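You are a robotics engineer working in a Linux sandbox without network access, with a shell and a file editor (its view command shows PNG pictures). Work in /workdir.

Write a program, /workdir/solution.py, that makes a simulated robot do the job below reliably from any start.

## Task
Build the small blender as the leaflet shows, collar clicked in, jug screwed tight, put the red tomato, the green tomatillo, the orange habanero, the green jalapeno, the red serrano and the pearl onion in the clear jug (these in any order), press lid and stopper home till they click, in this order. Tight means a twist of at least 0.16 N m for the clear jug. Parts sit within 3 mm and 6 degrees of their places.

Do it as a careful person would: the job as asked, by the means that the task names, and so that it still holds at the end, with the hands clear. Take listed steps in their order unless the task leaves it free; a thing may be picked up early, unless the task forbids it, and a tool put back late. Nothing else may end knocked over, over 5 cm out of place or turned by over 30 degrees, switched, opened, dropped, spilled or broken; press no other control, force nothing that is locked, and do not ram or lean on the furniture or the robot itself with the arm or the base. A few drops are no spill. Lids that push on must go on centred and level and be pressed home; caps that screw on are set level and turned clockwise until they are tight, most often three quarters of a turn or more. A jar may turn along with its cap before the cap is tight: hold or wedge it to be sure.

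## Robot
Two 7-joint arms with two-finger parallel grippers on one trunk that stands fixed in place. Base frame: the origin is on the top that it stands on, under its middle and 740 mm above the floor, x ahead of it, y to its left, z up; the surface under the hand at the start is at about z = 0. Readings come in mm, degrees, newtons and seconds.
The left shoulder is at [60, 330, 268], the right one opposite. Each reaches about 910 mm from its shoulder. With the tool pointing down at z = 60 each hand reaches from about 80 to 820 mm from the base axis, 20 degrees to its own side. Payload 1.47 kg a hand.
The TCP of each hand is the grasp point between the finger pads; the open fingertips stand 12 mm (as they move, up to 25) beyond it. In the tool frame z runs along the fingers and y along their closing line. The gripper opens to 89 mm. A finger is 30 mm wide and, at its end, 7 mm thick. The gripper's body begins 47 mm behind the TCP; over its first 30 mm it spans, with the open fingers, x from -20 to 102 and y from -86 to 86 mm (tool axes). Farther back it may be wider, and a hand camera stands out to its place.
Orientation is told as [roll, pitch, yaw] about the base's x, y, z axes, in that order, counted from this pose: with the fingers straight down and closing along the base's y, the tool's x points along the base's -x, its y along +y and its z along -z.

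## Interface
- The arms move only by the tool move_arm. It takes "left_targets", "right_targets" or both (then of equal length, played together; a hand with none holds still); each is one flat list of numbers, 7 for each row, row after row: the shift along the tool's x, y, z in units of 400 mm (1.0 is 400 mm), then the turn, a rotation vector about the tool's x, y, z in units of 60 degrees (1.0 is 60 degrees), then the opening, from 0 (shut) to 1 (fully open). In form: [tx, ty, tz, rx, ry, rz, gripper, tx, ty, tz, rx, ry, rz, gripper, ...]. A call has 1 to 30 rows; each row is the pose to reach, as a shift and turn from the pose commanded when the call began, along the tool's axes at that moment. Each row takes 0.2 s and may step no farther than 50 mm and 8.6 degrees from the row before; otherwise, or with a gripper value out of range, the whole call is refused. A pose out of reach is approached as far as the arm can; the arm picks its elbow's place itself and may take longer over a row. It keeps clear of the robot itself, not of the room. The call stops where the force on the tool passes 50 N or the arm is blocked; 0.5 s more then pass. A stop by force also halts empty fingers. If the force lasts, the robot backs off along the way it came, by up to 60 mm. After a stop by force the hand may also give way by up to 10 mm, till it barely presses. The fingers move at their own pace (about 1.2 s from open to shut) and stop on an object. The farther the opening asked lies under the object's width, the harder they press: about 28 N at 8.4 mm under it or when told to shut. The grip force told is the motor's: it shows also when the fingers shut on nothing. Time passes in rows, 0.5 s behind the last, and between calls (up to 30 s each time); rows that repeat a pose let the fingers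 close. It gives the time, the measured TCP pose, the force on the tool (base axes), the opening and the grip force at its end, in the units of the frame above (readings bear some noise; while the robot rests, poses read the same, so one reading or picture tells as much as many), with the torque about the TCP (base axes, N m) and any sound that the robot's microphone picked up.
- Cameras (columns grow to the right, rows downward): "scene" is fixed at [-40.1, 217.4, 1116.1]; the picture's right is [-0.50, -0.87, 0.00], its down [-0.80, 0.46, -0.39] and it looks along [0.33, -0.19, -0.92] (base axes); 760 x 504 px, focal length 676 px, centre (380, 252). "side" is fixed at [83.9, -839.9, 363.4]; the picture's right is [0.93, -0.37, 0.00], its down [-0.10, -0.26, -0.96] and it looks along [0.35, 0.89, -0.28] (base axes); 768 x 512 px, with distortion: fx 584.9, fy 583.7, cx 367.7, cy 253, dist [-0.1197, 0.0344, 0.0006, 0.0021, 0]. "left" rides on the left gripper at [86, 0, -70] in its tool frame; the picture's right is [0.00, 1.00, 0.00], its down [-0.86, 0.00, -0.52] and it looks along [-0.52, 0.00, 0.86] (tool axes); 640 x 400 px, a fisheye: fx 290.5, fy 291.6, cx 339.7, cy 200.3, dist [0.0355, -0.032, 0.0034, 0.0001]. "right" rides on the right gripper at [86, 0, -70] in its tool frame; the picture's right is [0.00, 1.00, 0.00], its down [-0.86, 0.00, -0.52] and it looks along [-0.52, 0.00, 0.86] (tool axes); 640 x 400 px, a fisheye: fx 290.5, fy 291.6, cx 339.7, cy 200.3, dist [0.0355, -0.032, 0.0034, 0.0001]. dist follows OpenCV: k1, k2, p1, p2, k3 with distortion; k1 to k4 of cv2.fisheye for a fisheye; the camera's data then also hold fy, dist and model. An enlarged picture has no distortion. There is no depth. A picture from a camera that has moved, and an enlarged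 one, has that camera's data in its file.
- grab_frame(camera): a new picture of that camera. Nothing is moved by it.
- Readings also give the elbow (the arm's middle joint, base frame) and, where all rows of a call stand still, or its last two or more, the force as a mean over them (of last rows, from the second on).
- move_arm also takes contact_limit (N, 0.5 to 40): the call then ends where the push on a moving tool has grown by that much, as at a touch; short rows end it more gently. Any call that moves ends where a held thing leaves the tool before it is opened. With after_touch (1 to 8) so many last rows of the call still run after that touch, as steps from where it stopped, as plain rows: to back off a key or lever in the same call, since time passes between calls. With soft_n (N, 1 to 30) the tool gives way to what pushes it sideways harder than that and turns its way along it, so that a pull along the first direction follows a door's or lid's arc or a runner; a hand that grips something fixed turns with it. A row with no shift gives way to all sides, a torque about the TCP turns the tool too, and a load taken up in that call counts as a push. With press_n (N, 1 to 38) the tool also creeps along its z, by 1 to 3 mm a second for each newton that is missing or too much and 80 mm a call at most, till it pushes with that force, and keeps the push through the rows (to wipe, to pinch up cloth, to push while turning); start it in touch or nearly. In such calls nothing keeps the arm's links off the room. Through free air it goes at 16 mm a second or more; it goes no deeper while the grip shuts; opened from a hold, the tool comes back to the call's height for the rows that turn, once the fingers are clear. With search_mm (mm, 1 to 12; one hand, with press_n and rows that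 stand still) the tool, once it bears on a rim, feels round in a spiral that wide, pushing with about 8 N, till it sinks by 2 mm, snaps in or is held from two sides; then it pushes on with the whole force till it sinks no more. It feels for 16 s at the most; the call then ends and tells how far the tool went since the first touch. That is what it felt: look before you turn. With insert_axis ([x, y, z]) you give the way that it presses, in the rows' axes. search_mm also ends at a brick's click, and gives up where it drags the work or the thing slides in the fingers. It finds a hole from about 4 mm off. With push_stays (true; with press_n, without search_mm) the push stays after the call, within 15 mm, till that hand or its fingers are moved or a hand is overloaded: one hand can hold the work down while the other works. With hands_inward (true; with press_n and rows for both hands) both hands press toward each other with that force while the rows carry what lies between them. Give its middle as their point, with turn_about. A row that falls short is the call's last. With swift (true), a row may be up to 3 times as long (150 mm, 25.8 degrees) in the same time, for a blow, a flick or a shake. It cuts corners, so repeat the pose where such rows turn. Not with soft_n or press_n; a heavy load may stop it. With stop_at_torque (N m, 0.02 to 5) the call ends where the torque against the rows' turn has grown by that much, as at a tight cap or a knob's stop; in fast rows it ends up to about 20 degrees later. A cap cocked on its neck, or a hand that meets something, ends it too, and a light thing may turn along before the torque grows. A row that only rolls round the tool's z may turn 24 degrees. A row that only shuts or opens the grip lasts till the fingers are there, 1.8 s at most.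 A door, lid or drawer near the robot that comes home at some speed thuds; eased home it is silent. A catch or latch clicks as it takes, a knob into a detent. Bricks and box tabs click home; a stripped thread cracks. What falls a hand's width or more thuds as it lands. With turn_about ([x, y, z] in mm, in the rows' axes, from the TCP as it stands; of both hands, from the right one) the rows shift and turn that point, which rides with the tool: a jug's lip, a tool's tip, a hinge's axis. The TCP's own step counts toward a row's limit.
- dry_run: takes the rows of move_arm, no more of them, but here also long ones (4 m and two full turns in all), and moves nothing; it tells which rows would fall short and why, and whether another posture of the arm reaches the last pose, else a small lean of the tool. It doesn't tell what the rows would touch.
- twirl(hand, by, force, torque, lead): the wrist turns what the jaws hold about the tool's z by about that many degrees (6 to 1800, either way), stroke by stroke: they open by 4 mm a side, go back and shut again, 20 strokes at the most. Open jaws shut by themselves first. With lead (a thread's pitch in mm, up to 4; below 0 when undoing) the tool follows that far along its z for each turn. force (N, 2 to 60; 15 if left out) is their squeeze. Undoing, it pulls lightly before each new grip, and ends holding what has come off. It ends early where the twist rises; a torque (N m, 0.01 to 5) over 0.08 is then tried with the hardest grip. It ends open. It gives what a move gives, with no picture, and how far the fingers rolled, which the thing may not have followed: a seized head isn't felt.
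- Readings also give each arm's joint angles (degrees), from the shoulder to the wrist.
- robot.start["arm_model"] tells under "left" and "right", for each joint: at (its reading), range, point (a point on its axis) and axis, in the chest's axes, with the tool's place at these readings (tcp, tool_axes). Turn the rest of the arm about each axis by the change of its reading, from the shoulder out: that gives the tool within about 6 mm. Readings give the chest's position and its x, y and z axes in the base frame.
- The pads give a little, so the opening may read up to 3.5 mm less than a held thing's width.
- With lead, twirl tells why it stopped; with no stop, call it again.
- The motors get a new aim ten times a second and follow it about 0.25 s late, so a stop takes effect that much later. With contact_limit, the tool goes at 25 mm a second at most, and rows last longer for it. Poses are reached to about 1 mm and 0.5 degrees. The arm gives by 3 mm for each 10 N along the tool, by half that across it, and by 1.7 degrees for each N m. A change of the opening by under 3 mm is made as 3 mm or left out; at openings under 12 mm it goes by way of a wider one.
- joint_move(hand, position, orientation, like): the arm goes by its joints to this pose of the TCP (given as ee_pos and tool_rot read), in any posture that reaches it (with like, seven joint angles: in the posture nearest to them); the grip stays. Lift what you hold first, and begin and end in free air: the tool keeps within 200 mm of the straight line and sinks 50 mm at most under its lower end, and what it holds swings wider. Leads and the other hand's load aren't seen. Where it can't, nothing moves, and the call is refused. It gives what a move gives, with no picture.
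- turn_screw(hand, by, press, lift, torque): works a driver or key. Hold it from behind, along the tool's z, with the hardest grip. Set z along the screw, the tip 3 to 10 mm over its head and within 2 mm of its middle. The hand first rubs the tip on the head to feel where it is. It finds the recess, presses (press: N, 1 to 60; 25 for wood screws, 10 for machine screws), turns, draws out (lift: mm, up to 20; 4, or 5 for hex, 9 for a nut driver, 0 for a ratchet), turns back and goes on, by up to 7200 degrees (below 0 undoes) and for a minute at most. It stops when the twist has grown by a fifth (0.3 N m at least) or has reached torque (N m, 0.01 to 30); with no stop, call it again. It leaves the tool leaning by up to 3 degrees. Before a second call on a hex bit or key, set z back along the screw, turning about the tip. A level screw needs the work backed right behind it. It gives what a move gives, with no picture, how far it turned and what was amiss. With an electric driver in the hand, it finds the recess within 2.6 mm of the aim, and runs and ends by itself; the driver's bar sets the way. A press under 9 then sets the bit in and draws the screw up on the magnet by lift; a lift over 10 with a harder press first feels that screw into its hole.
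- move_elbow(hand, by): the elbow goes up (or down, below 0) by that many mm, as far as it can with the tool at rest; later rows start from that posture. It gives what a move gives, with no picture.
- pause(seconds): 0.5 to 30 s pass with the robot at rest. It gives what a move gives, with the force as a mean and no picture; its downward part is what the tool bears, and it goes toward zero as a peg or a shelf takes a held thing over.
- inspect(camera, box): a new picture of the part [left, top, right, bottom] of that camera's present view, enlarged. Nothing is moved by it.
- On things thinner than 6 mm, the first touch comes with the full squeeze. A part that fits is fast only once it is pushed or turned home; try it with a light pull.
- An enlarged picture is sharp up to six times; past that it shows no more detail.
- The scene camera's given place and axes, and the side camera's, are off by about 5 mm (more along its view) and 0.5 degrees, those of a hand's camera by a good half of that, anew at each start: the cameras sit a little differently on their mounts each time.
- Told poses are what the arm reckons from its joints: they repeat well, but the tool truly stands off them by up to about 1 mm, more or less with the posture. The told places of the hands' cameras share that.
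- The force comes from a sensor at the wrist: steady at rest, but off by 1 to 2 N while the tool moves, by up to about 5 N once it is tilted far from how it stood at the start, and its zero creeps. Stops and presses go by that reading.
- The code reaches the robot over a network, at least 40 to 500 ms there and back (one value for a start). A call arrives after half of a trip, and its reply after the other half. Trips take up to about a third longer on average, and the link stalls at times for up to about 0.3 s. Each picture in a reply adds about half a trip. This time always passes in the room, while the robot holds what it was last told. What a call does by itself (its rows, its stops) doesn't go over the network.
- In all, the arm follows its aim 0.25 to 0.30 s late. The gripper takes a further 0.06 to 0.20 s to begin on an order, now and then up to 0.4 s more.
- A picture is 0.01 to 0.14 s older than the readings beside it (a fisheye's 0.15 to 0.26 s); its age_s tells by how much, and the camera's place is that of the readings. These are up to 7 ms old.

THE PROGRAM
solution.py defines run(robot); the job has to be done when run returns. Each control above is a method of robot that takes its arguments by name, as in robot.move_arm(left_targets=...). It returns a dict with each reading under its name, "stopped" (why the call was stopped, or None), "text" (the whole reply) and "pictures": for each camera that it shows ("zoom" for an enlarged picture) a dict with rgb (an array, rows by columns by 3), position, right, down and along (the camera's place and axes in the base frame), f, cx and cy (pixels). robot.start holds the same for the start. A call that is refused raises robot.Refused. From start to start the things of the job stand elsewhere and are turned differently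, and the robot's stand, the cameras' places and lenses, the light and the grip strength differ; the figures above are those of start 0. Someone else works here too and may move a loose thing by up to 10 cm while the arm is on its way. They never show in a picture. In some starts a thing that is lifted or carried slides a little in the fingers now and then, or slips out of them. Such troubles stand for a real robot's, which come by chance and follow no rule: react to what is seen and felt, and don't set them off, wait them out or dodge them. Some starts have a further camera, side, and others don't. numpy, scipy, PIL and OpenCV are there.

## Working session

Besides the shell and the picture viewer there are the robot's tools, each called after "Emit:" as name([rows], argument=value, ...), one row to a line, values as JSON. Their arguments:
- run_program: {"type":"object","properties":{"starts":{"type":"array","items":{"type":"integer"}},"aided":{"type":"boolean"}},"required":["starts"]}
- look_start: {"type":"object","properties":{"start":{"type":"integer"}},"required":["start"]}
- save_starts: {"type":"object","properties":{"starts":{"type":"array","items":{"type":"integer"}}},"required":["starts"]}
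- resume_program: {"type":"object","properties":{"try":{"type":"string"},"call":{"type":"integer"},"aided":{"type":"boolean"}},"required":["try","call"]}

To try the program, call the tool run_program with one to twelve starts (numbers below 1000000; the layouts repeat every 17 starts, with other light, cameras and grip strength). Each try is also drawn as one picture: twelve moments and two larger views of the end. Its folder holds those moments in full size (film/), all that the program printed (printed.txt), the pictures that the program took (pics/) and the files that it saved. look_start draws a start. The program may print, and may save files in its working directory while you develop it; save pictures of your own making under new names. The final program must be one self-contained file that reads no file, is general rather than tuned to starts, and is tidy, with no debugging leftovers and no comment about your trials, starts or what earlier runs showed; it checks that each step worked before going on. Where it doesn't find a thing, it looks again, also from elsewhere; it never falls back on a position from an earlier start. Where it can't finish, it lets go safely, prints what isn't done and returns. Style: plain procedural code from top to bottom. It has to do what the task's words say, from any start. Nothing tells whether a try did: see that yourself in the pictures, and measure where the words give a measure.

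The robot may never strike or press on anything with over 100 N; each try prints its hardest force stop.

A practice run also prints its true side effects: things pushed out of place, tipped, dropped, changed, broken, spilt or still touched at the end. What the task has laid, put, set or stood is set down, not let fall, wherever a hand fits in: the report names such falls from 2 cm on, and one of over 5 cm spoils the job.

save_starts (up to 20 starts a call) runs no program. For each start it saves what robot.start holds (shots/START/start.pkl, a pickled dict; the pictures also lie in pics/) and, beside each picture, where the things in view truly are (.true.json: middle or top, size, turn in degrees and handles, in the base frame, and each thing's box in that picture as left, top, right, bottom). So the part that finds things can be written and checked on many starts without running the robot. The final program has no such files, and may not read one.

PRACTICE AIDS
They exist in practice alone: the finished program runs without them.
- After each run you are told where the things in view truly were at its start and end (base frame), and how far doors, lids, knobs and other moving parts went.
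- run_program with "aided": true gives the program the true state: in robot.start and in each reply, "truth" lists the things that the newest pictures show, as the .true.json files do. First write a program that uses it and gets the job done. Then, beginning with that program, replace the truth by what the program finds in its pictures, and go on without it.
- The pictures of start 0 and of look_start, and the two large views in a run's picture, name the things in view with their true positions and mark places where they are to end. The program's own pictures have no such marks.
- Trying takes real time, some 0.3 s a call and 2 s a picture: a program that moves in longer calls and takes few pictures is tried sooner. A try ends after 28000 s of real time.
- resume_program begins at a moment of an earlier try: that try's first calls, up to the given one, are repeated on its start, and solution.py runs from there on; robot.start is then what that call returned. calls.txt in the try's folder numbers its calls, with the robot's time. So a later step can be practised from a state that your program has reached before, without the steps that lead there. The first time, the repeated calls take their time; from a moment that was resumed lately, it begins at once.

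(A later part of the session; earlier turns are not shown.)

Emit:
run_program(starts=[1,2,3,4,5,6,7,8,9,10,11,12], aided=true)

```text
start 1: the program ran to its end; ended at 701 s after 463 calls; force stops 0; side effects: none; picture: runs/053_start1/film.png
truly, at the start (base frame, mm): teal motor unit middle [402.0, -176.0, 52.0], turned 10.0 degrees; steel rotor middle [468.0, 58.0, 27.0], turned 179.0 degrees; red gasket middle [295.0, 72.0, 18.0], turned -89.0 degrees; black jug collar middle [203.0, 32.0, 10.0], turned -56.0 degrees; clear jug middle [456.0, 194.0, 44.0], turned -78.0 degrees; red tomato middle [264.0, -424.0, 26.0], turned 103.0 degrees; mini jug top [494.0, 225.0, 50.0], turned -78.0 degrees; green tomatillo middle [232.0, -488.0, 23.0], turned 103.0 degrees; orange habanero middle [326.0, -455.0, 23.0], turned 103.0 degrees; green jalapeno middle [399.0, -491.0, 16.0], turned 161.0 degrees; red serrano middle [368.0, -555.0, 14.0], turned 142.0 degrees; pearl onion middle [295.0, -519.0, 24.0], turned 63.0 degrees; teal jug lid middle [214.0, -603.0, 22.0], turned -117.0 degrees; black lid stopper middle [339.0, -644.0, 20.0], turned -117.0 degrees; blender leaflet middle [630.0, -158.0, 133.0], turned -90.0 degrees; yellow prep board middle [376.0, 88.0, 10.0], turned -89.0 degrees
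truly, at the end (base frame, mm): teal motor unit middle [402.0, -176.0, 52.0], turned 10.0 degrees; steel rotor middle [497.0, -92.0, 19.0], turned -35.0 degrees; red gasket middle [295.0, 72.0, 18.0], turned -89.0 degrees; black jug collar middle [175.0, -403.0, 10.0], turned -71.0 degrees; clear jug middle [457.0, 194.0, 45.0], turned -78.0 degrees; red tomato middle [265.0, -425.0, 26.0], turned 102.0 degrees; mini jug top [494.0, 224.0, 51.0], turned -78.0 degrees; green tomatillo middle [232.0, -488.0, 23.0], turned 103.0 degrees; orange habanero middle [326.0, -455.0, 23.0], turned 103.0 degrees; green jalapeno middle [399.0, -491.0, 16.0], turned 161.0 degrees; red serrano middle [368.0, -555.0, 14.0], turned 142.0 degrees; pearl onion middle [295.0, -519.0, 24.0], turned 63.0 degrees; teal jug lid middle [214.0, -603.0, 22.0], turned -117.0 degrees; black lid stopper middle [284.0, -627.0, 25.0], turned 70.0 degrees; striped tortilla cloth middle [330.0, 358.0, 18.0], its own corners [[436.0, 322.0, 4.0], [384.0, 402.0, 7.0], [282.0, 331.0, 8.0], [367.0, 354.0, 22.0]], 19% lying open; yellow prep board middle [376.0, 88.0, 10.0], turned -89.0 degrees

start 2: the program ran to its end; ended at 588 s after 369 calls; force stops 0; side effects: none; picture: runs/053_start2/film.png
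truly, at the start (base frame, mm): teal motor unit middle [319.0, -125.0, 52.0], turned -70.0 degrees; steel rotor middle [382.0, 153.0, 27.0], turned -86.0 degrees; red gasket middle [224.0, 132.0, 18.0], turned -90.0 degrees; black jug collar middle [417.0, 61.0, 18.0], turned 84.0 degrees; clear jug middle [230.0, 275.0, 43.0], turned 90.0 degrees; red tomato middle [204.0, -608.0, 26.0], turned -146.0 degrees; mini jug top [187.0, 254.0, 50.0], turned 90.0 degrees; green tomatillo middle [275.0, -615.0, 23.0], turned -146.0 degrees; orange habanero middle [210.0, -538.0, 23.0], turned -146.0 degrees; green jalapeno middle [217.0, -458.0, 16.0], turned -88.0 degrees; red serrano middle [289.0, -464.0, 14.0], turned -107.0 degrees; pearl onion middle [281.0, -545.0, 24.0], turned 174.0 degrees; teal jug lid middle [389.0, -590.0, 22.0], turned -6.0 degrees; black lid stopper middle [382.0, -459.0, 20.0], turned -6.0 degrees; blender leaflet middle [566.0, -129.0, 133.0], turned -91.0 degrees; yellow prep board middle [306.0, 147.0, 10.0], turned -90.0 degrees
truly, at the end (base frame, mm): teal motor unit middle [319.0, -125.0, 52.0], turned -70.0 degrees; steel rotor middle [576.0, 264.0, 16.0], turned -45.0 degrees; red gasket middle [224.0, 132.0, 18.0], turned -90.0 degrees; black jug collar middle [466.0, 78.0, 29.0], turned -98.0 degrees; clear jug middle [230.0, 275.0, 43.0], turned 90.0 degrees; red tomato middle [204.0, -608.0, 26.0], turned -146.0 degrees; mini jug top [187.0, 254.0, 51.0], turned 90.0 degrees; green tomatillo middle [275.0, -615.0, 23.0], turned -146.0 degrees; orange habanero middle [210.0, -538.0, 23.0], turned -146.0 degrees; green jalapeno middle [217.0, -458.0, 16.0], turned -88.0 degrees; red serrano middle [289.0, -464.0, 14.0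], turned -107.0 degrees; pearl onion middle [281.0, -545.0, 24.0], turned 174.0 degrees; teal jug lid middle [389.0, -590.0, 22.0], turned -6.0 degrees; black lid stopper middle [356.0, -443.0, 20.0], turned 103.0 degrees; striped tortilla cloth middle [280.0, 408.0, 18.0], its own corners [[386.0, 372.0, 4.0], [334.0, 452.0, 7.0], [232.0, 381.0, 8.0], [317.0, 404.0, 22.0]], 19% lying open; blender leaflet middle [567.0, -128.0, 133.0], turned -92.0 degrees
truly, parts that move: window handle turns from 0 (shut) to 90 (open) degrees: 0 at the start, 0 to 0 on the way, 0 at the end

start 3: the program ran to its end; ended at 522 s after 292 calls; force stops 0; side effects: none; picture: runs/053_start3/film.png
truly, at the start (base frame, mm): teal motor unit middle [318.0, -246.0, 52.0], turned 13.0 degrees; steel rotor middle [378.0, -38.0, 28.0], turned -88.0 degrees; red gasket middle [294.0, 31.0, 18.0], turned -88.0 degrees; black jug collar middle [476.0, -44.0, 18.0], turned -79.0 degrees; clear jug middle [330.0, 157.0, 44.0], turned 159.0 degrees; red tomato middle [248.0, -745.0, 26.0], turned -95.0 degrees; mini jug top [335.0, 108.0, 50.0], turned 159.0 degrees; green tomatillo middle [299.0, -694.0, 23.0], turned -95.0 degrees; orange habanero middle [199.0, -696.0, 23.0], turned -95.0 degrees; green jalapeno middle [140.0, -641.0, 16.0], turned -36.0 degrees; red serrano middle [189.0, -589.0, 14.0], turned -55.0 degrees; pearl onion middle [248.0, -646.0, 24.0], turned -134.0 degrees; teal jug lid middle [350.0, -590.0, 22.0], turned 45.0 degrees; black lid stopper middle [244.0, -513.0, 20.0], turned 46.0 degrees; yellow prep board middle [376.0, 48.0, 10.0], turned -88.0 degrees; grey prep board middle [255.0, -601.0, 4.0], turned 46.0 degrees
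truly, at the end (base frame, mm): teal motor unit middle [318.0, -246.0, 52.0], turned 13.0 degrees; steel rotor middle [387.0, -96.0, 24.0], turned -108.0 degrees; red gasket middle [294.0, 31.0, 18.0], turned -88.0 degrees; black jug collar middle [430.0, -157.0, 10.0], turned 71.0 degrees; clear jug middle [330.0, 157.0, 44.0], turned 159.0 degrees; red tomato middle [248.0, -745.0, 26.0], turned -95.0 degrees; mini jug top [334.0, 109.0, 51.0], turned 159.0 degrees; green tomatillo middle [299.0, -694.0, 23.0], turned -95.0 degrees; orange habanero middle [199.0, -696.0, 23.0], turned -95.0 degrees; green jalapeno middle [140.0, -641.0, 16.0], turned -36.0 degrees; red serrano middle [189.0, -589.0, 14.0], turned -55.0 degrees; pearl onion middle [248.0, -646.0, 24.0], turned -134.0 degrees; teal jug lid middle [350.0, -590.0, 22.0], turned 45.0 degrees; black lid stopper middle [8.0, -544.0, 12.0], turned 155.0 degrees; yellow prep board middle [376.0, 48.0, 10.0], turned -88.0 degrees; striped tortilla cloth middle [330.0, 308.0, 18.0], its own corners [[436.0, 272.0, 4.0], [385.0, 352.0, 7.0], [282.0, 281.0, 8.0], [368.0, 304.0, 22.0]], 19% lying open
truly, parts that move: window handle turns from 0 (shut) to 90 (open) degrees: 0 at the start, 0 to 0 on the way, 0 at the end

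start 4: the program ran to its end; ended at 590 s after 379 calls; force stops 0; side effects: none; picture: runs/053_start4/film.png
truly, at the start (base frame, mm): teal motor unit middle [324.0, 84.0, 52.0], turned -179.0 degrees; steel rotor middle [437.0, 295.0, 27.0], turned -40.0 degrees; red gasket middle [288.0, 330.0, 18.0], turned -90.0 degrees; black jug collar middle [318.0, 247.0, 18.0], turned -109.0 degrees; clear jug middle [431.0, 444.0, 44.0], turned 2.0 degrees; red tomato middle [476.0, -370.0, 26.0], turned -17.0 degrees; mini jug top [408.0, 487.0, 50.0], turned 2.0 degrees; green tomatillo middle [437.0, -309.0, 23.0], turned -17.0 degrees; orange habanero middle [418.0, -408.0, 23.0], turned -17.0 degrees; green jalapeno middle [351.0, -452.0, 16.0], turned 41.0 degrees; red serrano middle [311.0, -393.0, 14.0], turned 22.0 degrees; pearl onion middle [379.0, -349.0, 24.0], turned -57.0 degrees; teal jug lid middle [347.0, -236.0, 22.0], turned 123.0 degrees; black lid stopper middle [248.0, -324.0, 20.0], turned 123.0 degrees; yellow prep board middle [370.0, 345.0, 10.0], turned -90.0 degrees; blender leaflet middle [628.0, 102.0, 133.0], turned -91.0 degrees
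truly, at the end (base frame, mm): teal motor unit middle [324.0, 84.0, 52.0], turned -179.0 degrees; steel rotor middle [407.0, 346.0, 27.0], turned -6.0 degrees; red gasket middle [288.0, 330.0, 18.0], turned -90.0 degrees; black jug collar middle [298.0, 163.0, 29.0], turned 37.0 degrees; clear jug middle [431.0, 444.0, 44.0], turned 2.0 degrees; red tomato middle [476.0, -370.0, 26.0], turned -17.0 degrees; mini jug top [408.0, 487.0, 50.0], turned 2.0 degrees; green tomatillo middle [437.0, -309.0, 23.0], turned -17.0 degrees; orange habanero middle [418.0, -408.0, 23.0], turned -17.0 degrees; green jalapeno middle [351.0, -452.0, 16.0], turned 41.0 degrees; red serrano middle [313.0, -400.0, 15.0], turned 20.0 degrees; pearl onion middle [379.0, -349.0, 24.0], turned -57.0 degrees; teal jug lid middle [347.0, -236.0, 22.0], turned 123.0 degrees; black lid stopper middle [53.0, -39.0, 19.0], turned -6.0 degrees; striped tortilla cloth middle [330.0, 608.0, 18.0], its own corners [[436.0, 572.0, 4.0], [384.0, 652.0, 7.0], [282.0, 581.0, 8.0], [367.0, 604.0, 22.0]], 19% lying open; yellow prep board middle [370.0, 345.0, 10.0], turned -90.0 degrees
truly, parts that move: window handle turns from 0 (shut) to 90 (open) degrees: 0 at the start, 0 to 0 on the way, 0 at the end

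start 5: the program ran to its end; ended at 600 s after 371 calls; force stops 12, the hardest at 189 N; side effects: none; picture: runs/053_start5/film.png
truly, at the start (base frame, mm): teal motor unit middle [304.0, -250.0, 52.0], turned -42.0 degrees; steel rotor middle [273.0, 5.0, 27.0], turned -134.0 degrees; red gasket middle [238.0, 80.0, 18.0], turned -90.0 degrees; black jug collar middle [405.0, 126.0, 18.0], turned -93.0 degrees; clear jug middle [330.0, 233.0, 45.0], turned -174.0 degrees; red tomato middle [370.0, -463.0, 26.0], turned 123.0 degrees; mini jug top [353.0, 191.0, 56.0], turned -174.0 degrees; green tomatillo middle [362.0, -535.0, 23.0], turned 123.0 degrees; orange habanero middle [439.0, -471.0, 23.0], turned 123.0 degrees; green jalapeno middle [519.0, -479.0, 16.0], turned -178.0 degrees; red serrano middle [512.0, -550.0, 14.0], turned 162.0 degrees; pearl onion middle [431.0, -541.0, 24.0], turned 83.0 degrees; teal jug lid middle [385.0, -649.0, 22.0], turned -97.0 degrees; black lid stopper middle [516.0, -644.0, 20.0], turned -97.0 degrees; window handle middle [729.0, -593.0, 534.0], turned to 0.0 degrees (shut 0.0, open 90.0); grey prep board middle [453.0, -581.0, 4.0], turned -97.0 degrees
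truly, at the end (base frame, mm): teal motor unit middle [304.0, -250.0, 52.0], turned -42.0 degrees; steel rotor middle [146.0, -75.0, 16.0], turned 39.0 degrees; red gasket middle [236.0, 81.0, 18.0], turned -88.0 degrees; black jug collar middle [310.0, 86.0, 18.0], turned -2.0 degrees; clear jug middle [329.0, 235.0, 45.0], turned -174.0 degrees; red tomato middle [370.0, -463.0, 26.0], turned 123.0 degrees; mini jug top [353.0, 193.0, 56.0], turned -174.0 degrees; green tomatillo middle [362.0, -535.0, 23.0], turned 123.0 degrees; orange habanero middle [439.0, -471.0, 23.0], turned 123.0 degrees; green jalapeno middle [519.0, -479.0, 16.0], turned -178.0 degrees; red serrano middle [512.0, -550.0, 14.0], turned 162.0 degrees; pearl onion middle [431.0, -541.0, 24.0], turned 83.0 degrees; teal jug lid middle [385.0, -649.0, 22.0], turned -97.0 degrees; black lid stopper middle [631.0, -675.0, 12.0], turned 77.0 degrees; striped tortilla cloth middle [280.0, 358.0, 18.0], its own corners [[386.0, 322.0, 4.0], [334.0, 402.0, 7.0], [232.0, 331.0, 8.0], [317.0, 354.0, 22.0]], 19% lying open; yellow prep board middle [320.0, 95.0, 10.0], turned -90.0 degrees
truly, parts that move: window handle turns from 0 (shut) to 90 (open) degrees: 0 at the start, 0 to 0 on the way, 0 at the end; window sash turns from 0 (shut) to 80 (open) degrees: 0 at the start, 0 to 0 on the way, 0 at the end

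start 6: the program ran to its end; ended at 586 s after 370 calls; force stops 0; side effects: none; picture: runs/053_start6/film.png
truly, at the start (base frame, mm): teal motor unit middle [389.0, -196.0, 52.0], turned -80.0 degrees; steel rotor middle [326.0, 60.0, 27.0], turned -49.0 degrees; red gasket middle [288.0, 145.0, 18.0], turned -93.0 degrees; black jug collar middle [460.0, 57.0, 18.0], turned -27.0 degrees; clear jug middle [389.0, 247.0, 44.0], turned 145.0 degrees; red tomato middle [517.0, -432.0, 26.0], turned 36.0 degrees; mini jug top [382.0, 199.0, 50.0], turned 145.0 degrees; green tomatillo middle [445.0, -428.0, 23.0], turned 36.0 degrees; orange habanero middle [513.0, -502.0, 23.0], turned 36.0 degrees; green jalapeno middle [509.0, -582.0, 16.0], turned 94.0 degrees; red serrano middle [437.0, -579.0, 14.0], turned 75.0 degrees; pearl onion middle [442.0, -498.0, 24.0], turned -4.0 degrees; teal jug lid middle [333.0, -457.0, 22.0], turned 176.0 degrees; black lid stopper middle [344.0, -588.0, 20.0], turned 176.0 degrees; grey prep board middle [404.0, -521.0, 4.0], turned 176.0 degrees; blender leaflet middle [629.0, -124.0, 133.0], turned -89.0 degrees
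truly, at the end (base frame, mm): teal motor unit middle [389.0, -196.0, 52.0], turned -80.0 degrees; steel rotor middle [144.0, 59.0, 19.0], turned 74.0 degrees; red gasket middle [288.0, 145.0, 18.0], turned -93.0 degrees; black jug collar middle [465.0, 20.0, 37.0], turned -35.0 degrees; clear jug middle [389.0, 248.0, 44.0], turned 145.0 degrees; red tomato middle [517.0, -432.0, 26.0], turned 38.0 degrees; mini jug top [382.0, 200.0, 51.0], turned 145.0 degrees; green tomatillo middle [445.0, -428.0, 23.0], turned 36.0 degrees; orange habanero middle [513.0, -503.0, 23.0], turned 35.0 degrees; green jalapeno middle [509.0, -582.0, 16.0], turned 94.0 degrees; red serrano middle [437.0, -579.0, 14.0], turned 75.0 degrees; pearl onion middle [442.0, -498.0, 24.0], turned -5.0 degrees; teal jug lid middle [332.0, -456.0, 22.0], turned 176.0 degrees; black lid stopper middle [726.0, -625.0, 12.0], turned -151.0 degrees; striped tortilla cloth middle [330.0, 408.0, 18.0], its own corners [[436.0, 372.0, 4.0], [385.0, 452.0, 7.0], [282.0, 381.0, 8.0], [368.0, 404.0, 22.0]], 19% lying open
truly, parts that move: window handle turns from 0 (shut) to 90 (open) degrees: 0 at the start, 0 to 0 on the way, 0 at the end

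start 7: the program ran to its end; ended at 742 s after 523 calls; force stops 0; side effects: none; picture: runs/053_start7/film.png
truly, at the start (base frame, mm): teal motor unit middle [361.0, -157.0, 52.0], turned -131.0 degrees; steel rotor middle [430.0, 58.0, 27.0], turned 115.0 degrees; red gasket middle [288.0, 130.0, 18.0], turned -90.0 degrees; black jug collar middle [211.0, 105.0, 14.0], turned 91.0 degrees; clear jug middle [395.0, 293.0, 43.0], turned 77.0 degrees; red tomato middle [312.0, -646.0, 26.0], turned -127.0 degrees; mini jug top [348.0, 282.0, 50.0], turned 77.0 degrees; green tomatillo middle [383.0, -630.0, 23.0], turned -127.0 degrees; orange habanero middle [297.0, -578.0, 23.0], turned -128.0 degrees; green jalapeno middle [278.0, -500.0, 16.0], turned -69.0 degrees; red serrano middle [348.0, -483.0, 14.0], turned -88.0 degrees; pearl onion middle [366.0, -562.0, 24.0], turned -167.0 degrees; teal jug lid middle [482.0, -571.0, 22.0], turned 13.0 degrees; black lid stopper middle [435.0, -448.0, 20.0], turned 13.0 degrees; red peg middle [60.0, -965.0, 8.0], turned -6.0 degrees; green peg middle [65.0, -1020.0, 8.0], turned 5.0 degrees
truly, at the end (base frame, mm): 
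truly, parts that move: window handle turns from 0 (shut) to 90 (open) degrees: 0 at the start, 0 to 0 on the way, 0 at the end

start 8: the program ran to its end; ended at 508 s after 371 calls; force stops 0; side effects: none; picture: runs/053_start8/film.png
truly, at the start (base frame, mm): teal motor unit middle [328.0, -173.0, 52.0], turned -68.0 degrees; steel rotor middle [203.0, 158.0, 27.0], turned 20.0 degrees; red gasket middle [230.0, 78.0, 18.0], turned -89.0 degrees; black jug collar middle [232.0, 1.0, 18.0], turned -89.0 degrees; clear jug middle [430.0, 152.0, 44.0], turned 176.0 degrees; red tomato middle [269.0, -441.0, 26.0], turned 106.0 degrees; mini jug top [448.0, 107.0, 50.0], turned 176.0 degrees; green tomatillo middle [240.0, -507.0, 23.0], turned 106.0 degrees; orange habanero middle [332.0, -469.0, 23.0], turned 106.0 degrees; green jalapeno middle [406.0, -500.0, 16.0], turned 164.0 degrees; red serrano middle [379.0, -566.0, 14.0], turned 145.0 degrees; pearl onion middle [304.0, -534.0, 24.0], turned 66.0 degrees; teal jug lid middle [228.0, -622.0, 22.0], turned -114.0 degrees; black lid stopper middle [355.0, -657.0, 20.0], turned -114.0 degrees; grey prep board middle [313.0, -578.0, 4.0], turned -114.0 degrees; yellow prep board middle [312.0, 94.0, 10.0], turned -89.0 degrees
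truly, at the end (base frame, mm): teal motor unit middle [328.0, -173.0, 52.0], turned -68.0 degrees; steel rotor middle [212.0, 302.0, 16.0], turned -104.0 degrees; red gasket middle [230.0, 78.0, 18.0], turned -89.0 degrees; black jug collar middle [213.0, 10.0, 18.0], turned -24.0 degrees; clear jug middle [430.0, 152.0, 44.0], turned 175.0 degrees; red tomato middle [269.0, -441.0, 26.0], turned 106.0 degrees; mini jug top [448.0, 107.0, 50.0], turned 175.0 degrees; green tomatillo middle [240.0, -507.0, 23.0], turned 106.0 degrees; orange habanero middle [332.0, -469.0, 23.0], turned 106.0 degrees; green jalapeno middle [406.0, -500.0, 16.0], turned 164.0 degrees; red serrano middle [379.0, -566.0, 14.0], turned 145.0 degrees; pearl onion middle [304.0, -534.0, 24.0], turned 66.0 degrees; teal jug lid middle [228.0, -622.0, 22.0], turned -114.0 degrees; black lid stopper middle [-3.0, -821.0, 12.0], turned 109.0 degrees; striped tortilla cloth middle [280.0, 358.0, 18.0], its own corners [[386.0, 322.0, 4.0], [334.0, 402.0, 7.0], [232.0, 331.0, 8.0], [317.0, 354.0, 22.0]], 19% lying open; blender leaflet middle [560.0, -163.0, 133.0], turned -89.0 degrees
truly, parts that move: window handle turns from 0 (shut) to 90 (open) degrees: 0 at the start, 0 to 0 on the way, 0 at the end

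start 9: the program ran to its end; ended at 608 s after 413 calls; force stops 0; side effects: none; picture: runs/053_start9/film.png
truly, at the start (base frame, mm): teal motor unit middle [302.0, -227.0, 52.0], turned -120.0 degrees; steel rotor middle [401.0, 39.0, 27.0], turned -14.0 degrees; red gasket middle [273.0, 50.0, 18.0], turned -88.0 degrees; black jug collar middle [275.0, -27.0, 18.0], turned -88.0 degrees; clear jug middle [352.0, 157.0, 44.0], turned -1.0 degrees; red tomato middle [426.0, -612.0, 26.0], turned 0.0 degrees; mini jug top [331.0, 201.0, 50.0], turned -1.0 degrees; green tomatillo middle [371.0, -565.0, 23.0], turned 0.0 degrees; orange habanero middle [382.0, -665.0, 23.0], turned 0.0 degrees; green jalapeno middle [331.0, -727.0, 16.0], turned 58.0 degrees; red serrano middle [275.0, -683.0, 14.0], turned 39.0 degrees; pearl onion middle [327.0, -620.0, 24.0], turned -40.0 degrees; teal jug lid middle [263.0, -522.0, 22.0], turned 140.0 degrees; black lid stopper middle [195.0, -635.0, 20.0], turned 140.0 degrees; yellow prep board middle [355.0, 67.0, 10.0], turned -88.0 degrees; blender leaflet middle [605.0, -240.0, 133.0], turned -91.0 degrees
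truly, at the end (base frame, mm): teal motor unit middle [302.0, -227.0, 52.0], turned -120.0 degrees; steel rotor middle [557.0, 94.0, 16.0], turned -104.0 degrees; red gasket middle [273.0, 50.0, 18.0], turned -88.0 degrees; black jug collar middle [392.0, -137.0, 10.0], turned 36.0 degrees; clear jug middle [352.0, 157.0, 44.0], turned -1.0 degrees; red tomato middle [426.0, -612.0, 26.0], turned 0.0 degrees; mini jug top [331.0, 201.0, 50.0], turned -1.0 degrees; green tomatillo middle [371.0, -565.0, 23.0], turned 0.0 degrees; orange habanero middle [382.0, -665.0, 23.0], turned 0.0 degrees; green jalapeno middle [331.0, -727.0, 16.0], turned 58.0 degrees; red serrano middle [275.0, -683.0, 14.0], turned 39.0 degrees; pearl onion middle [327.0, -620.0, 24.0], turned -40.0 degrees; teal jug lid middle [263.0, -522.0, 22.0], turned 140.0 degrees; black lid stopper middle [106.0, -589.0, 16.0], turned -92.0 degrees; yellow prep board middle [355.0, 67.0, 10.0], turned -88.0 degrees; striped tortilla cloth middle [330.0, 308.0, 18.0], its own corners [[436.0, 272.0, 4.0], [384.0, 352.0, 7.0], [282.0, 281.0, 8.0], [367.0, 304.0, 22.0]], 19% lying open
truly, parts that move: window handle turns from 0 (shut) to 90 (open) degrees: 0 at the start, 0 to 0 on the way, 0 at the end

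start 10: the program ran to its end; ended at 426 s after 306 calls; force stops 0; side effects: none; picture: runs/053_start10/film.png
truly, at the start (base frame, mm): teal motor unit middle [400.0, -191.0, 52.0], turned 171.0 degrees; steel rotor middle [419.0, 71.0, 27.0], turned 109.0 degrees; red gasket middle [275.0, 120.0, 18.0], turned -88.0 degrees; black jug collar middle [278.0, 43.0, 18.0], turned -88.0 degrees; clear jug middle [436.0, 217.0, 44.0], turned -82.0 degrees; red tomato middle [304.0, -624.0, 26.0], turned -143.0 degrees; mini jug top [476.0, 245.0, 50.0], turned -82.0 degrees; green tomatillo middle [376.0, -627.0, 23.0], turned -143.0 degrees; orange habanero middle [307.0, -554.0, 23.0], turned -143.0 degrees; green jalapeno middle [310.0, -474.0, 16.0], turned -84.0 degrees; red serrano middle [381.0, -476.0, 14.0], turned -104.0 degrees; pearl onion middle [378.0, -557.0, 24.0], turned 177.0 degrees; teal jug lid middle [488.0, -596.0, 22.0], turned -3.0 degrees; black lid stopper middle [474.0, -465.0, 20.0], turned -3.0 degrees; blender leaflet middle [614.0, -122.0, 133.0], turned -89.0 degrees; yellow prep board middle [356.0, 138.0, 10.0], turned -88.0 degrees
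truly, at the end (base frame, mm): teal motor unit middle [400.0, -191.0, 52.0], turned 171.0 degrees; steel rotor middle [418.0, -6.0, 24.0], turned 24.0 degrees; red gasket middle [275.0, 138.0, 17.0], turned -85.0 degrees; black jug collar middle [280.0, 63.0, 37.0], turned -101.0 degrees; clear jug middle [436.0, 217.0, 45.0], turned -83.0 degrees; red tomato middle [304.0, -624.0, 26.0], turned -143.0 degrees; mini jug top [476.0, 244.0, 51.0], turned -83.0 degrees; green tomatillo middle [376.0, -627.0, 23.0], turned -143.0 degrees; orange habanero middle [307.0, -554.0, 23.0], turned -143.0 degrees; green jalapeno middle [310.0, -474.0, 16.0], turned -84.0 degrees; red serrano middle [381.0, -476.0, 14.0], turned -104.0 degrees; pearl onion middle [378.0, -557.0, 24.0], turned 177.0 degrees; teal jug lid middle [488.0, -596.0, 22.0], turned -3.0 degrees; black lid stopper middle [446.0, -322.0, 12.0], turned -15.0 degrees; striped tortilla cloth middle [330.0, 408.0, 18.0], its own corners [[436.0, 372.0, 4.0], [384.0, 452.0, 7.0], [282.0, 381.0, 8.0], [367.0, 404.0, 22.0]], 19% lying open
truly, parts that move: window handle turns from 0 (shut) to 90 (open) degrees: 0 at the start, 0 to 0 on the way, 0 at the end

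start 11: the program ran to its end; ended at 593 s after 363 calls; force stops 0; side effects: none; picture: runs/053_start11/film.png
truly, at the start (base frame, mm): teal motor unit middle [408.0, -264.0, 52.0], turned -68.0 degrees; steel rotor middle [334.0, 159.0, 27.0], turned -43.0 degrees; red gasket middle [282.0, 48.0, 18.0], turned -97.0 degrees; black jug collar middle [451.0, -57.0, 18.0], turned 40.0 degrees; clear jug middle [524.0, 160.0, 43.0], turned -20.0 degrees; red tomato middle [217.0, -727.0, 26.0], turned -112.0 degrees; mini jug top [520.0, 208.0, 50.0], turned -20.0 degrees; green tomatillo middle [280.0, -692.0, 23.0], turned -112.0 degrees; orange habanero middle [184.0, -665.0, 23.0], turned -112.0 degrees; green jalapeno middle [145.0, -595.0, 16.0], turned -54.0 degrees; red serrano middle [207.0, -560.0, 14.0], turned -73.0 degrees; pearl onion middle [246.0, -631.0, 24.0], turned -152.0 degrees; teal jug lid middle [360.0, -609.0, 22.0], turned 28.0 degrees; black lid stopper middle [282.0, -503.0, 20.0], turned 28.0 degrees; yellow prep board middle [365.0, 52.0, 10.0], turned -97.0 degrees; grey prep board middle [266.0, -591.0, 4.0], turned 28.0 degrees
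truly, at the end (base frame, mm): teal motor unit middle [408.0, -264.0, 52.0], turned -68.0 degrees; steel rotor middle [399.0, 188.0, 24.0], turned -138.0 degrees; red gasket middle [297.0, 49.0, 18.0], turned -99.0 degrees; black jug collar middle [506.0, -173.0, 10.0], turned 96.0 degrees; clear jug middle [553.0, 153.0, 42.0], turned -11.0 degrees; red tomato middle [217.0, -727.0, 26.0], turned -112.0 degrees; mini jug top [540.0, 199.0, 49.0], turned -11.0 degrees; green tomatillo middle [280.0, -692.0, 23.0], turned -112.0 degrees; orange habanero middle [184.0, -665.0, 23.0], turned -112.0 degrees; green jalapeno middle [145.0, -595.0, 16.0], turned -54.0 degrees; red serrano middle [207.0, -560.0, 14.0], turned -73.0 degrees; pearl onion middle [246.0, -631.0, 24.0], turned -152.0 degrees; teal jug lid middle [360.0, -609.0, 22.0], turned 28.0 degrees; black lid stopper middle [282.0, -505.0, 27.0], turned -64.0 degrees; yellow prep board middle [381.0, 51.0, 10.0], turned -99.0 degrees; striped tortilla cloth middle [330.0, 308.0, 18.0], its own corners [[436.0, 272.0, 4.0], [385.0, 352.0, 7.0], [282.0, 281.0, 8.0], [368.0, 304.0, 22.0]], 19% lying open
truly, parts that move: window handle turns from 0 (shut) to 90 (open) degrees: 0 at the start, 0 to 0 on the way, 0 at the end

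start 12: the program ran to its end; ended at 364 s after 266 calls; force stops 0; side effects: none; picture: runs/053_start12/film.png
truly, at the start (base frame, mm): teal motor unit middle [399.0, 74.0, 52.0], turned -54.0 degrees; steel rotor middle [248.0, 439.0, 27.0], turned 28.0 degrees; red gasket middle [274.0, 331.0, 18.0], turned -87.0 degrees; black jug collar middle [236.0, 241.0, 18.0], turned 31.0 degrees; clear jug middle [510.0, 398.0, 41.0], turned 15.0 degrees; red tomato middle [445.0, -402.0, 26.0], turned -36.0 degrees; mini jug top [479.0, 435.0, 50.0], turned 15.0 degrees; green tomatillo middle [427.0, -332.0, 23.0], turned -36.0 degrees; orange habanero middle [377.0, -419.0, 23.0], turned -36.0 degrees; green jalapeno middle [299.0, -440.0, 16.0], turned 22.0 degrees; red serrano middle [281.0, -371.0, 14.0], turned 3.0 degrees; pearl onion middle [359.0, -351.0, 24.0], turned -76.0 degrees; teal jug lid middle [366.0, -234.0, 22.0], turned 104.0 degrees; black lid stopper middle [244.0, -285.0, 20.0], turned 104.0 degrees; blender leaflet middle [624.0, 63.0, 133.0], turned -89.0 degrees; yellow prep board middle [355.0, 350.0, 10.0], turned -87.0 degrees
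truly, at the end (base frame, mm): teal motor unit middle [399.0, 74.0, 52.0], turned -54.0 degrees; steel rotor middle [221.0, 405.0, 24.0], turned -74.0 degrees; red gasket middle [274.0, 331.0, 18.0], turned -87.0 degrees; black jug collar middle [146.0, 252.0, 10.0], turned 42.0 degrees; clear jug middle [510.0, 398.0, 41.0], turned 15.0 degrees; red tomato middle [445.0, -402.0, 26.0], turned -36.0 degrees; mini jug top [479.0, 435.0, 50.0], turned 15.0 degrees; green tomatillo middle [427.0, -332.0, 23.0], turned -36.0 degrees; orange habanero middle [377.0, -419.0, 23.0], turned -36.0 degrees; green jalapeno middle [299.0, -440.0, 16.0], turned 22.0 degrees; red serrano middle [281.0, -371.0, 14.0], turned 3.0 degrees; pearl onion middle [359.0, -351.0, 24.0], turned -76.0 degrees; teal jug lid middle [366.0, -234.0, 22.0], turned 104.0 degrees; black lid stopper middle [229.0, -136.0, 12.0], turned 62.0 degrees; striped tortilla cloth middle [330.0, 608.0, 18.0], its own corners [[436.0, 572.0, 4.0], [385.0, 652.0, 7.0], [282.0, 581.0, 8.0], [368.0, 604.0, 22.0]], 19% lying open; yellow prep board middle [355.0, 350.0, 10.0], turned -87.0 degrees
truly, parts that move: window sash turns from 0 (shut) to 80 (open) degrees: 0 at the start, 0 to 0 on the way, 0 at the end
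```

```bash
cd /workdir && grep -h "TUMBLED" runs/053_start*/log.txt | sed 's/TRUE [a-z]* //' | cut -c1-110 | sort | awk '{print}' | head -70; tail -32 runs/053_start5/log.txt | cut -c1-230
```

```text
TUMBLED collar False 75 [175.0, -403.0, 10.0] yaw -71.0 tilt 0 z [0.0, 20.0]
TUMBLED collar False 85 [173.0, -392.0, 10.0] yaw -66.0 tilt 0 z [0.0, 20.0]
TUMBLED collar True 75 [213.0, 10.0, 18.0] yaw -24.0 tilt 0 z [8.0, 28.0]
TUMBLED collar True 75 [468.0, -125.0, 15.0] yaw 12.0 tilt 10 z [-2.0, 32.0]
TUMBLED collar True 75 [492.0, -195.0, 10.0] yaw -178.0 tilt 0 z [0.0, 20.0]
TUMBLED collar True 85 [100.0, 55.0, 10.0] yaw -1.0 tilt 0 z [0.0, 20.0]
TUMBLED collar True 85 [129.0, 56.0, 136.0] yaw 109.0 tilt 105 z [97.0, 175.0]
TUMBLED collar True 85 [146.0, 252.0, 10.0] yaw 42.0 tilt 180 z [0.0, 20.0]
TUMBLED collar True 85 [201.0, -136.0, 10.0] yaw -59.0 tilt 0 z [0.0, 20.0]
TUMBLED collar True 85 [465.0, 20.0, 37.0] yaw -35.0 tilt 90 z [-9.0, 84.0]
TUMBLED collar True 85 [506.0, -173.0, 10.0] yaw 96.0 tilt 180 z [0.0, 20.0]
TUMBLED collar True 95 [138.0, 88.0, 10.0] yaw -78.0 tilt 0 z [0.0, 20.0]
TUMBLED collar True 95 [277.0, 182.0, 15.0] yaw 127.0 tilt 9 z [-2.0, 33.0]
TUMBLED collar True 95 [280.0, 63.0, 37.0] yaw -101.0 tilt 90 z [-2.0, 76.0]
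TUMBLED collar True 95 [298.0, 163.0, 29.0] yaw 37.0 tilt 90 z [-8.0, 67.0]
TUMBLED collar True 95 [310.0, 86.0, 18.0] yaw -2.0 tilt 180 z [8.0, 28.0]
TUMBLED collar True 95 [350.0, 91.0, 18.0] yaw 154.0 tilt 0 z [8.0, 28.0]
TUMBLED collar True 95 [375.0, -133.0, 10.0] yaw 30.0 tilt 0 z [0.0, 20.0]
TUMBLED collar True 95 [392.0, -137.0, 10.0] yaw 36.0 tilt 180 z [0.0, 20.0]
TUMBLED collar True 95 [459.0, -97.0, 18.0] yaw 83.0 tilt 163 z [-4.0, 39.0]
TUMBLED collar True 95 [466.0, 78.0, 29.0] yaw -98.0 tilt 90 z [-17.0, 75.0]
TUMBLED rotor True 75 [221.0, 405.0, 24.0] yaw -74.0 tilt 52 z [-11.0, 58.0]
TUMBLED rotor True 75 [362.0, 149.0, 27.0] yaw -27.0 tilt 29 z [-2.0, 56.0]
TUMBLED rotor True 75 [387.0, -96.0, 24.0] yaw -108.0 tilt 52 z [-10.0, 57.0]
TUMBLED rotor True 75 [411.0, 271.0, 27.0] yaw -89.0 tilt 30 z [-5.0, 59.0]
TUMBLED rotor True 75 [428.0, 336.0, 19.0] yaw 42.0 tilt 29 z [-14.0, 51.0]
TUMBLED rotor True 75 [430.0, 58.0, 27.0] yaw 115.0 tilt 0 z [8.0, 45.0]
TUMBLED rotor True 75 [497.0, -92.0, 19.0] yaw -35.0 tilt 0 z [0.0, 37.0]
TUMBLED rotor True 75 [576.0, 264.0, 16.0] yaw -45.0 tilt 128 z [-20.0, 52.0]
TUMBLED rotor True 85 [256.0, 50.0, 27.0] yaw -26.0 tilt 0 z [8.0, 45.0]
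TUMBLED rotor True 85 [407.0, 346.0, 27.0] yaw -6.0 tilt 30 z [-3.0, 56.0]
TUMBLED rotor True 85 [420.0, 20.0, 27.0] yaw 166.0 tilt 2 z [7.0, 46.0]
TUMBLED rotor True 85 [430.0, 58.0, 27.0] yaw 115.0 tilt 0 z [8.0, 45.0]
TUMBLED rotor True 95 [119.0, 135.0, 19.0] yaw -173.0 tilt 29 z [-14.0, 51.0]
TUMBLED rotor True 95 [144.0, 59.0, 19.0] yaw 74.0 tilt 0 z [0.0, 37.0]
TUMBLED rotor True 95 [146.0, -75.0, 16.0] yaw 39.0 tilt 128 z [-17.0, 48.0]
TUMBLED rotor True 95 [212.0, 302.0, 16.0] yaw -104.0 tilt 128 z [-22.0, 53.0]
TUMBLED rotor True 95 [399.0, 188.0, 24.0] yaw -138.0 tilt 130 z [-6.0, 54.0]
TUMBLED rotor True 95 [418.0, -6.0, 24.0] yaw 24.0 tilt 52 z [-14.0, 61.0]
TUMBLED rotor True 95 [430.0, 58.0, 27.0] yaw 115.0 tilt 0 z [8.0, 45.0]
TUMBLED rotor True 95 [476.0, -41.0, 27.0] yaw 119.0 tilt 29 z [-1.0, 55.0]
TUMBLED rotor True 95 [557.0, 94.0, 16.0] yaw -104.0 tilt 128 z [-23.0, 54.0]
TUMBLED stopper False 95 [8.0, -544.0, 12.0] yaw 155.0 tilt 180 z [0.0, 24.0]
TUMBLED stopper True 75 [266.0, -411.0, 20.0] yaw -57.0 tilt 0 z [8.0, 32.0]
TUMBLED stopper True 75 [268.0, -252.0, 20.0] yaw 164.0 tilt 0 z [8.0, 32.0]
TUMBLED stopper True 75 [283.0, -664.0, 20.0] yaw 66.0 tilt 0 z [8.0, 32.0]
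TUMBLED stopper True 75 [331.0, -703.0, 20.0] yaw 158.0 tilt 0 z [8.0, 32.0]
TUMBLED stopper True 75 [352.0, -516.0, 20.0] yaw -139.0 tilt 0 z [8.0, 32.0]
TUMBLED stopper True 75 [403.0, -498.0, 20.0] yaw 16.0 tilt 0 z [8.0, 32.0]
TUMBLED stopper True 75 [498.0, -423.0, 20.0] yaw 142.0 tilt 0 z [8.0, 32.0]
TUMBLED stopper True 75 [546.0, -610.0, 20.0] yaw 69.0 tilt 0 z [8.0, 32.0]
TUMBLED stopper True 85 [-3.0, -821.0, 12.0] yaw 109.0 tilt 180 z [0.0, 24.0]
TUMBLED stopper True 85 [229.0, -136.0, 12.0] yaw 62.0 tilt 180 z [0.0, 24.0]
TUMBLED stopper True 85 [256.0, -354.0, 20.0] yaw 15.0 tilt 0 z [8.0, 32.0]
TUMBLED stopper True 85 [284.0, -627.0, 25.0] yaw 70.0 tilt 45 z [-1.0, 52.0]
TUMBLED stopper True 85 [435.0, -448.0, 20.0] yaw 13.0 tilt 0 z [8.0, 32.0]
TUMBLED stopper True 85 [435.0, -448.0, 20.0] yaw 13.0 tilt 0 z [8.0, 32.0]
TUMBLED stopper True 85 [435.0, -448.0, 20.0] yaw 13.0 tilt 0 z [8.0, 32.0]
TUMBLED stopper True 85 [446.0, -322.0, 12.0] yaw -15.0 tilt 0 z [0.0, 24.0]
TUMBLED stopper True 85 [52.0, -39.0, 19.0] yaw -10.0 tilt 95 z [-5.0, 42.0]
TUMBLED stopper True 85 [582.0, -545.0, 20.0] yaw -161.0 tilt 0 z [8.0, 32.0]
TUMBLED stopper True 95 [106.0, -589.0, 16.0] yaw -92.0 tilt 22 z [-5.0, 37.0]
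TUMBLED stopper True 95 [124.0, -467.0, 12.0] yaw 116.0 tilt 0 z [0.0, 24.0]
TUMBLED stopper True 95 [167.0, -607.0, 20.0] yaw 44.0 tilt 0 z [8.0, 32.0]
TUMBLED stopper True 95 [190.0, -508.0, 20.0] yaw -70.0 tilt 0 z [8.0, 32.0]
TUMBLED stopper True 95 [250.0, -702.0, 20.0] yaw 51.0 tilt 0 z [8.0, 32.0]
TUMBLED stopper True 95 [282.0, -505.0, 27.0] yaw -64.0 tilt 95 z [0.0, 54.0]
TUMBLED stopper True 95 [316.0, -594.0, 20.0] yaw -150.0 tilt 0 z [8.0, 32.0]
TUMBLED stopper True 95 [332.0, -434.0, 20.0] yaw -28.0 tilt 0 z [8.0, 32.0]
TUMBLED stopper True 95 [356.0, -443.0, 20.0] yaw 103.0 tilt 0 z [8.0, 32.0]
TUMBLED stopper True 95 TRUE stopper [631.0, -675.0, 12.0] yaw 77.0 tilt 180 z [0.0, 24.0]
      [move_arm t=507.9 stop=stopped in row 3 (right hand): the force on the tool passed its limit  reach=False heard=None]
      [move_arm t=509.1 stop=stopped in row 3 (right hand): the force on the tool passed its limit  reach=False heard=None]
   519     swing right: refused room 16/7/18 arm 603/603/631 from [-38, 21, 3, 81, 14, 58, -39] to [-26, 35, -3, 93, -10, 40, 40] other [-38, -30, -1, 117, 0, 93, 1]
      [joint_move t=523.9 stop=stopped (right hand): the force on the tool passed its limit at 90 N ( reach=False heard=None]
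   524     swing right: refused room 249/18/18 arm 432/432/631 from [-32, -28, 0, 112, 2, 80, 1] to [-26, 35, -3, 93, -10, 40, 40] other [-38, -30, -1, 117, 0, 93, 0]
   524   travel right: NO TRAVEL
      [joint_move t=525.7 stop=stopped (right hand): the force on the tool passed its limit at 80 N ( reach=False heard=None]
   526     swing right: refused room 47/16/21 arm 595/595/686 from [-27, 23, -2, 95, -6, 49, 31] to [-35, 47, 1, 69, 5, 65, 85] other [-38, -31, -1, 117, 0, 93, 1]
      [joint_move t=530.9 stop=stopped (right hand): the force on the tool passed its limit at 144 N  reach=False heard=None]
   531     swing right: refused room 283/21/21 arm 441/441/686 from [-33, -24, -1, 105, 4, 96, 78] to [-35, 47, 1, 69, 5, 65, 85] other [-38, -31, -1, 117, 0, 93, 1]
   531   travel right: NO TRAVEL
   531     swing right: refused room 19/10/14 arm 662/635/635 from [-34, 40, 0, 71, 6, 66, 83] to [-31, 33, 0, 97, 0, 35, 0] other [-38, -30, -1, 117, 0, 93, 1]
      [joint_move t=535.6 stop=stopped (right hand): the force on the tool passed its limit at 189 N  reach=False heard=None]
   536     swing right: refused room 270/14/14 arm 438/438/635 from [-33, -26, 0, 108, 2, 89, 43] to [-31, 33, 0, 97, 0, 35, 0] other [-38, -30, -1, 117, 0, 93, 1]
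   536   travel right: NO TRAVEL
   536     swing right: refused room 34/7/13 arm 614/614/671 from [-31, 27, -1, 97, 2, 43, 3] to [-39, 40, 4, 83, 14, 51, -73] other [-38, -30, -1, 117, 0, 93, 1]
      [joint_move t=540.1 stop=stopped (right hand): the force on the tool passed its limit at 148 N  reach=False heard=None]
   540     swing right: refused room 246/14/14 arm 440/440/671 from [-31, -26, -3, 108, 5, 88, -30] to [-39, 40, 4, 83, 14, 51, -73] other [-38, -30, -1, 117, 0, 93, 1]
   540   travel right: NO TRAVEL
   540     swing right: refused room 23/2/8 arm 653/653/694 from [-38, 35, 2, 85, 14, 54, -71] to [-35, 50, 1, 64, 4, 68, 70] other [-38, -30, -1, 117, 0, 93, 1]
      [joint_move t=545.1 stop=stopped (right hand): the force on the tool passed its limit at 134 N  reach=False heard=None]
   545     swing right: refused room 277/8/8 arm 442/442/694 from [-34, -24, -2, 105, 8, 97, 5] to [-35, 50, 1, 64, 4, 68, 70] other [-38, -30, -1, 117, 0, 93, 1]
   545   travel right: NO TRAVEL
   545     swing right: refused room 0/-1/41 arm 671/640/640 from [-34, 43, 0, 65, 6, 69, 66] to [-41, 30, 8, 105, 24, 26, -54] other [-38, -30, -1, 117, 0, 93, 1]
   554     swing right: refused room 41/15/20 arm 641/641/698 from [-42, 30, 8, 105, 23, 26, -54] to [-39, 48, 3, 67, 13, 67, -101] other [-38, -30, -1, 117, 0, 93, 1]
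      [joint_move t=559.6 stop=stopped (right hand): the force on the tool passed its limit at 115 N  reach=False heard=None]
   560     swing right: refused room 256/20/20 arm 432/432/698 from [-37, -27, -1, 110, 16, 87, -67] to [-39, 48, 3, 67, 13, 67, -101] other [-38, -30, -1, 117, 0, 93, 1]
   560   travel right: NO TRAVEL
      [joint_move t=561.5 stop=stopped (right hand): the force on the tool passed its limit at 70 N ( reach=False heard=None]
   562     swing right: refused room 11/11/41 arm 674/640/640 from [-39, 41, 4, 70, 13, 64, -100] to [-41, 30, 8, 105, 24, 26, -54] other [-38, -30, -1, 117, 0, 93, 1]
   600 survey : coll:5,224 gask:3,561 haba:2,338 jala:3 jug:11,891 lid:4,342 moto:2,544 onio:3,604 roto:474,766 serr:4,162 stop:6,244 toma:2 toma:2,168
```

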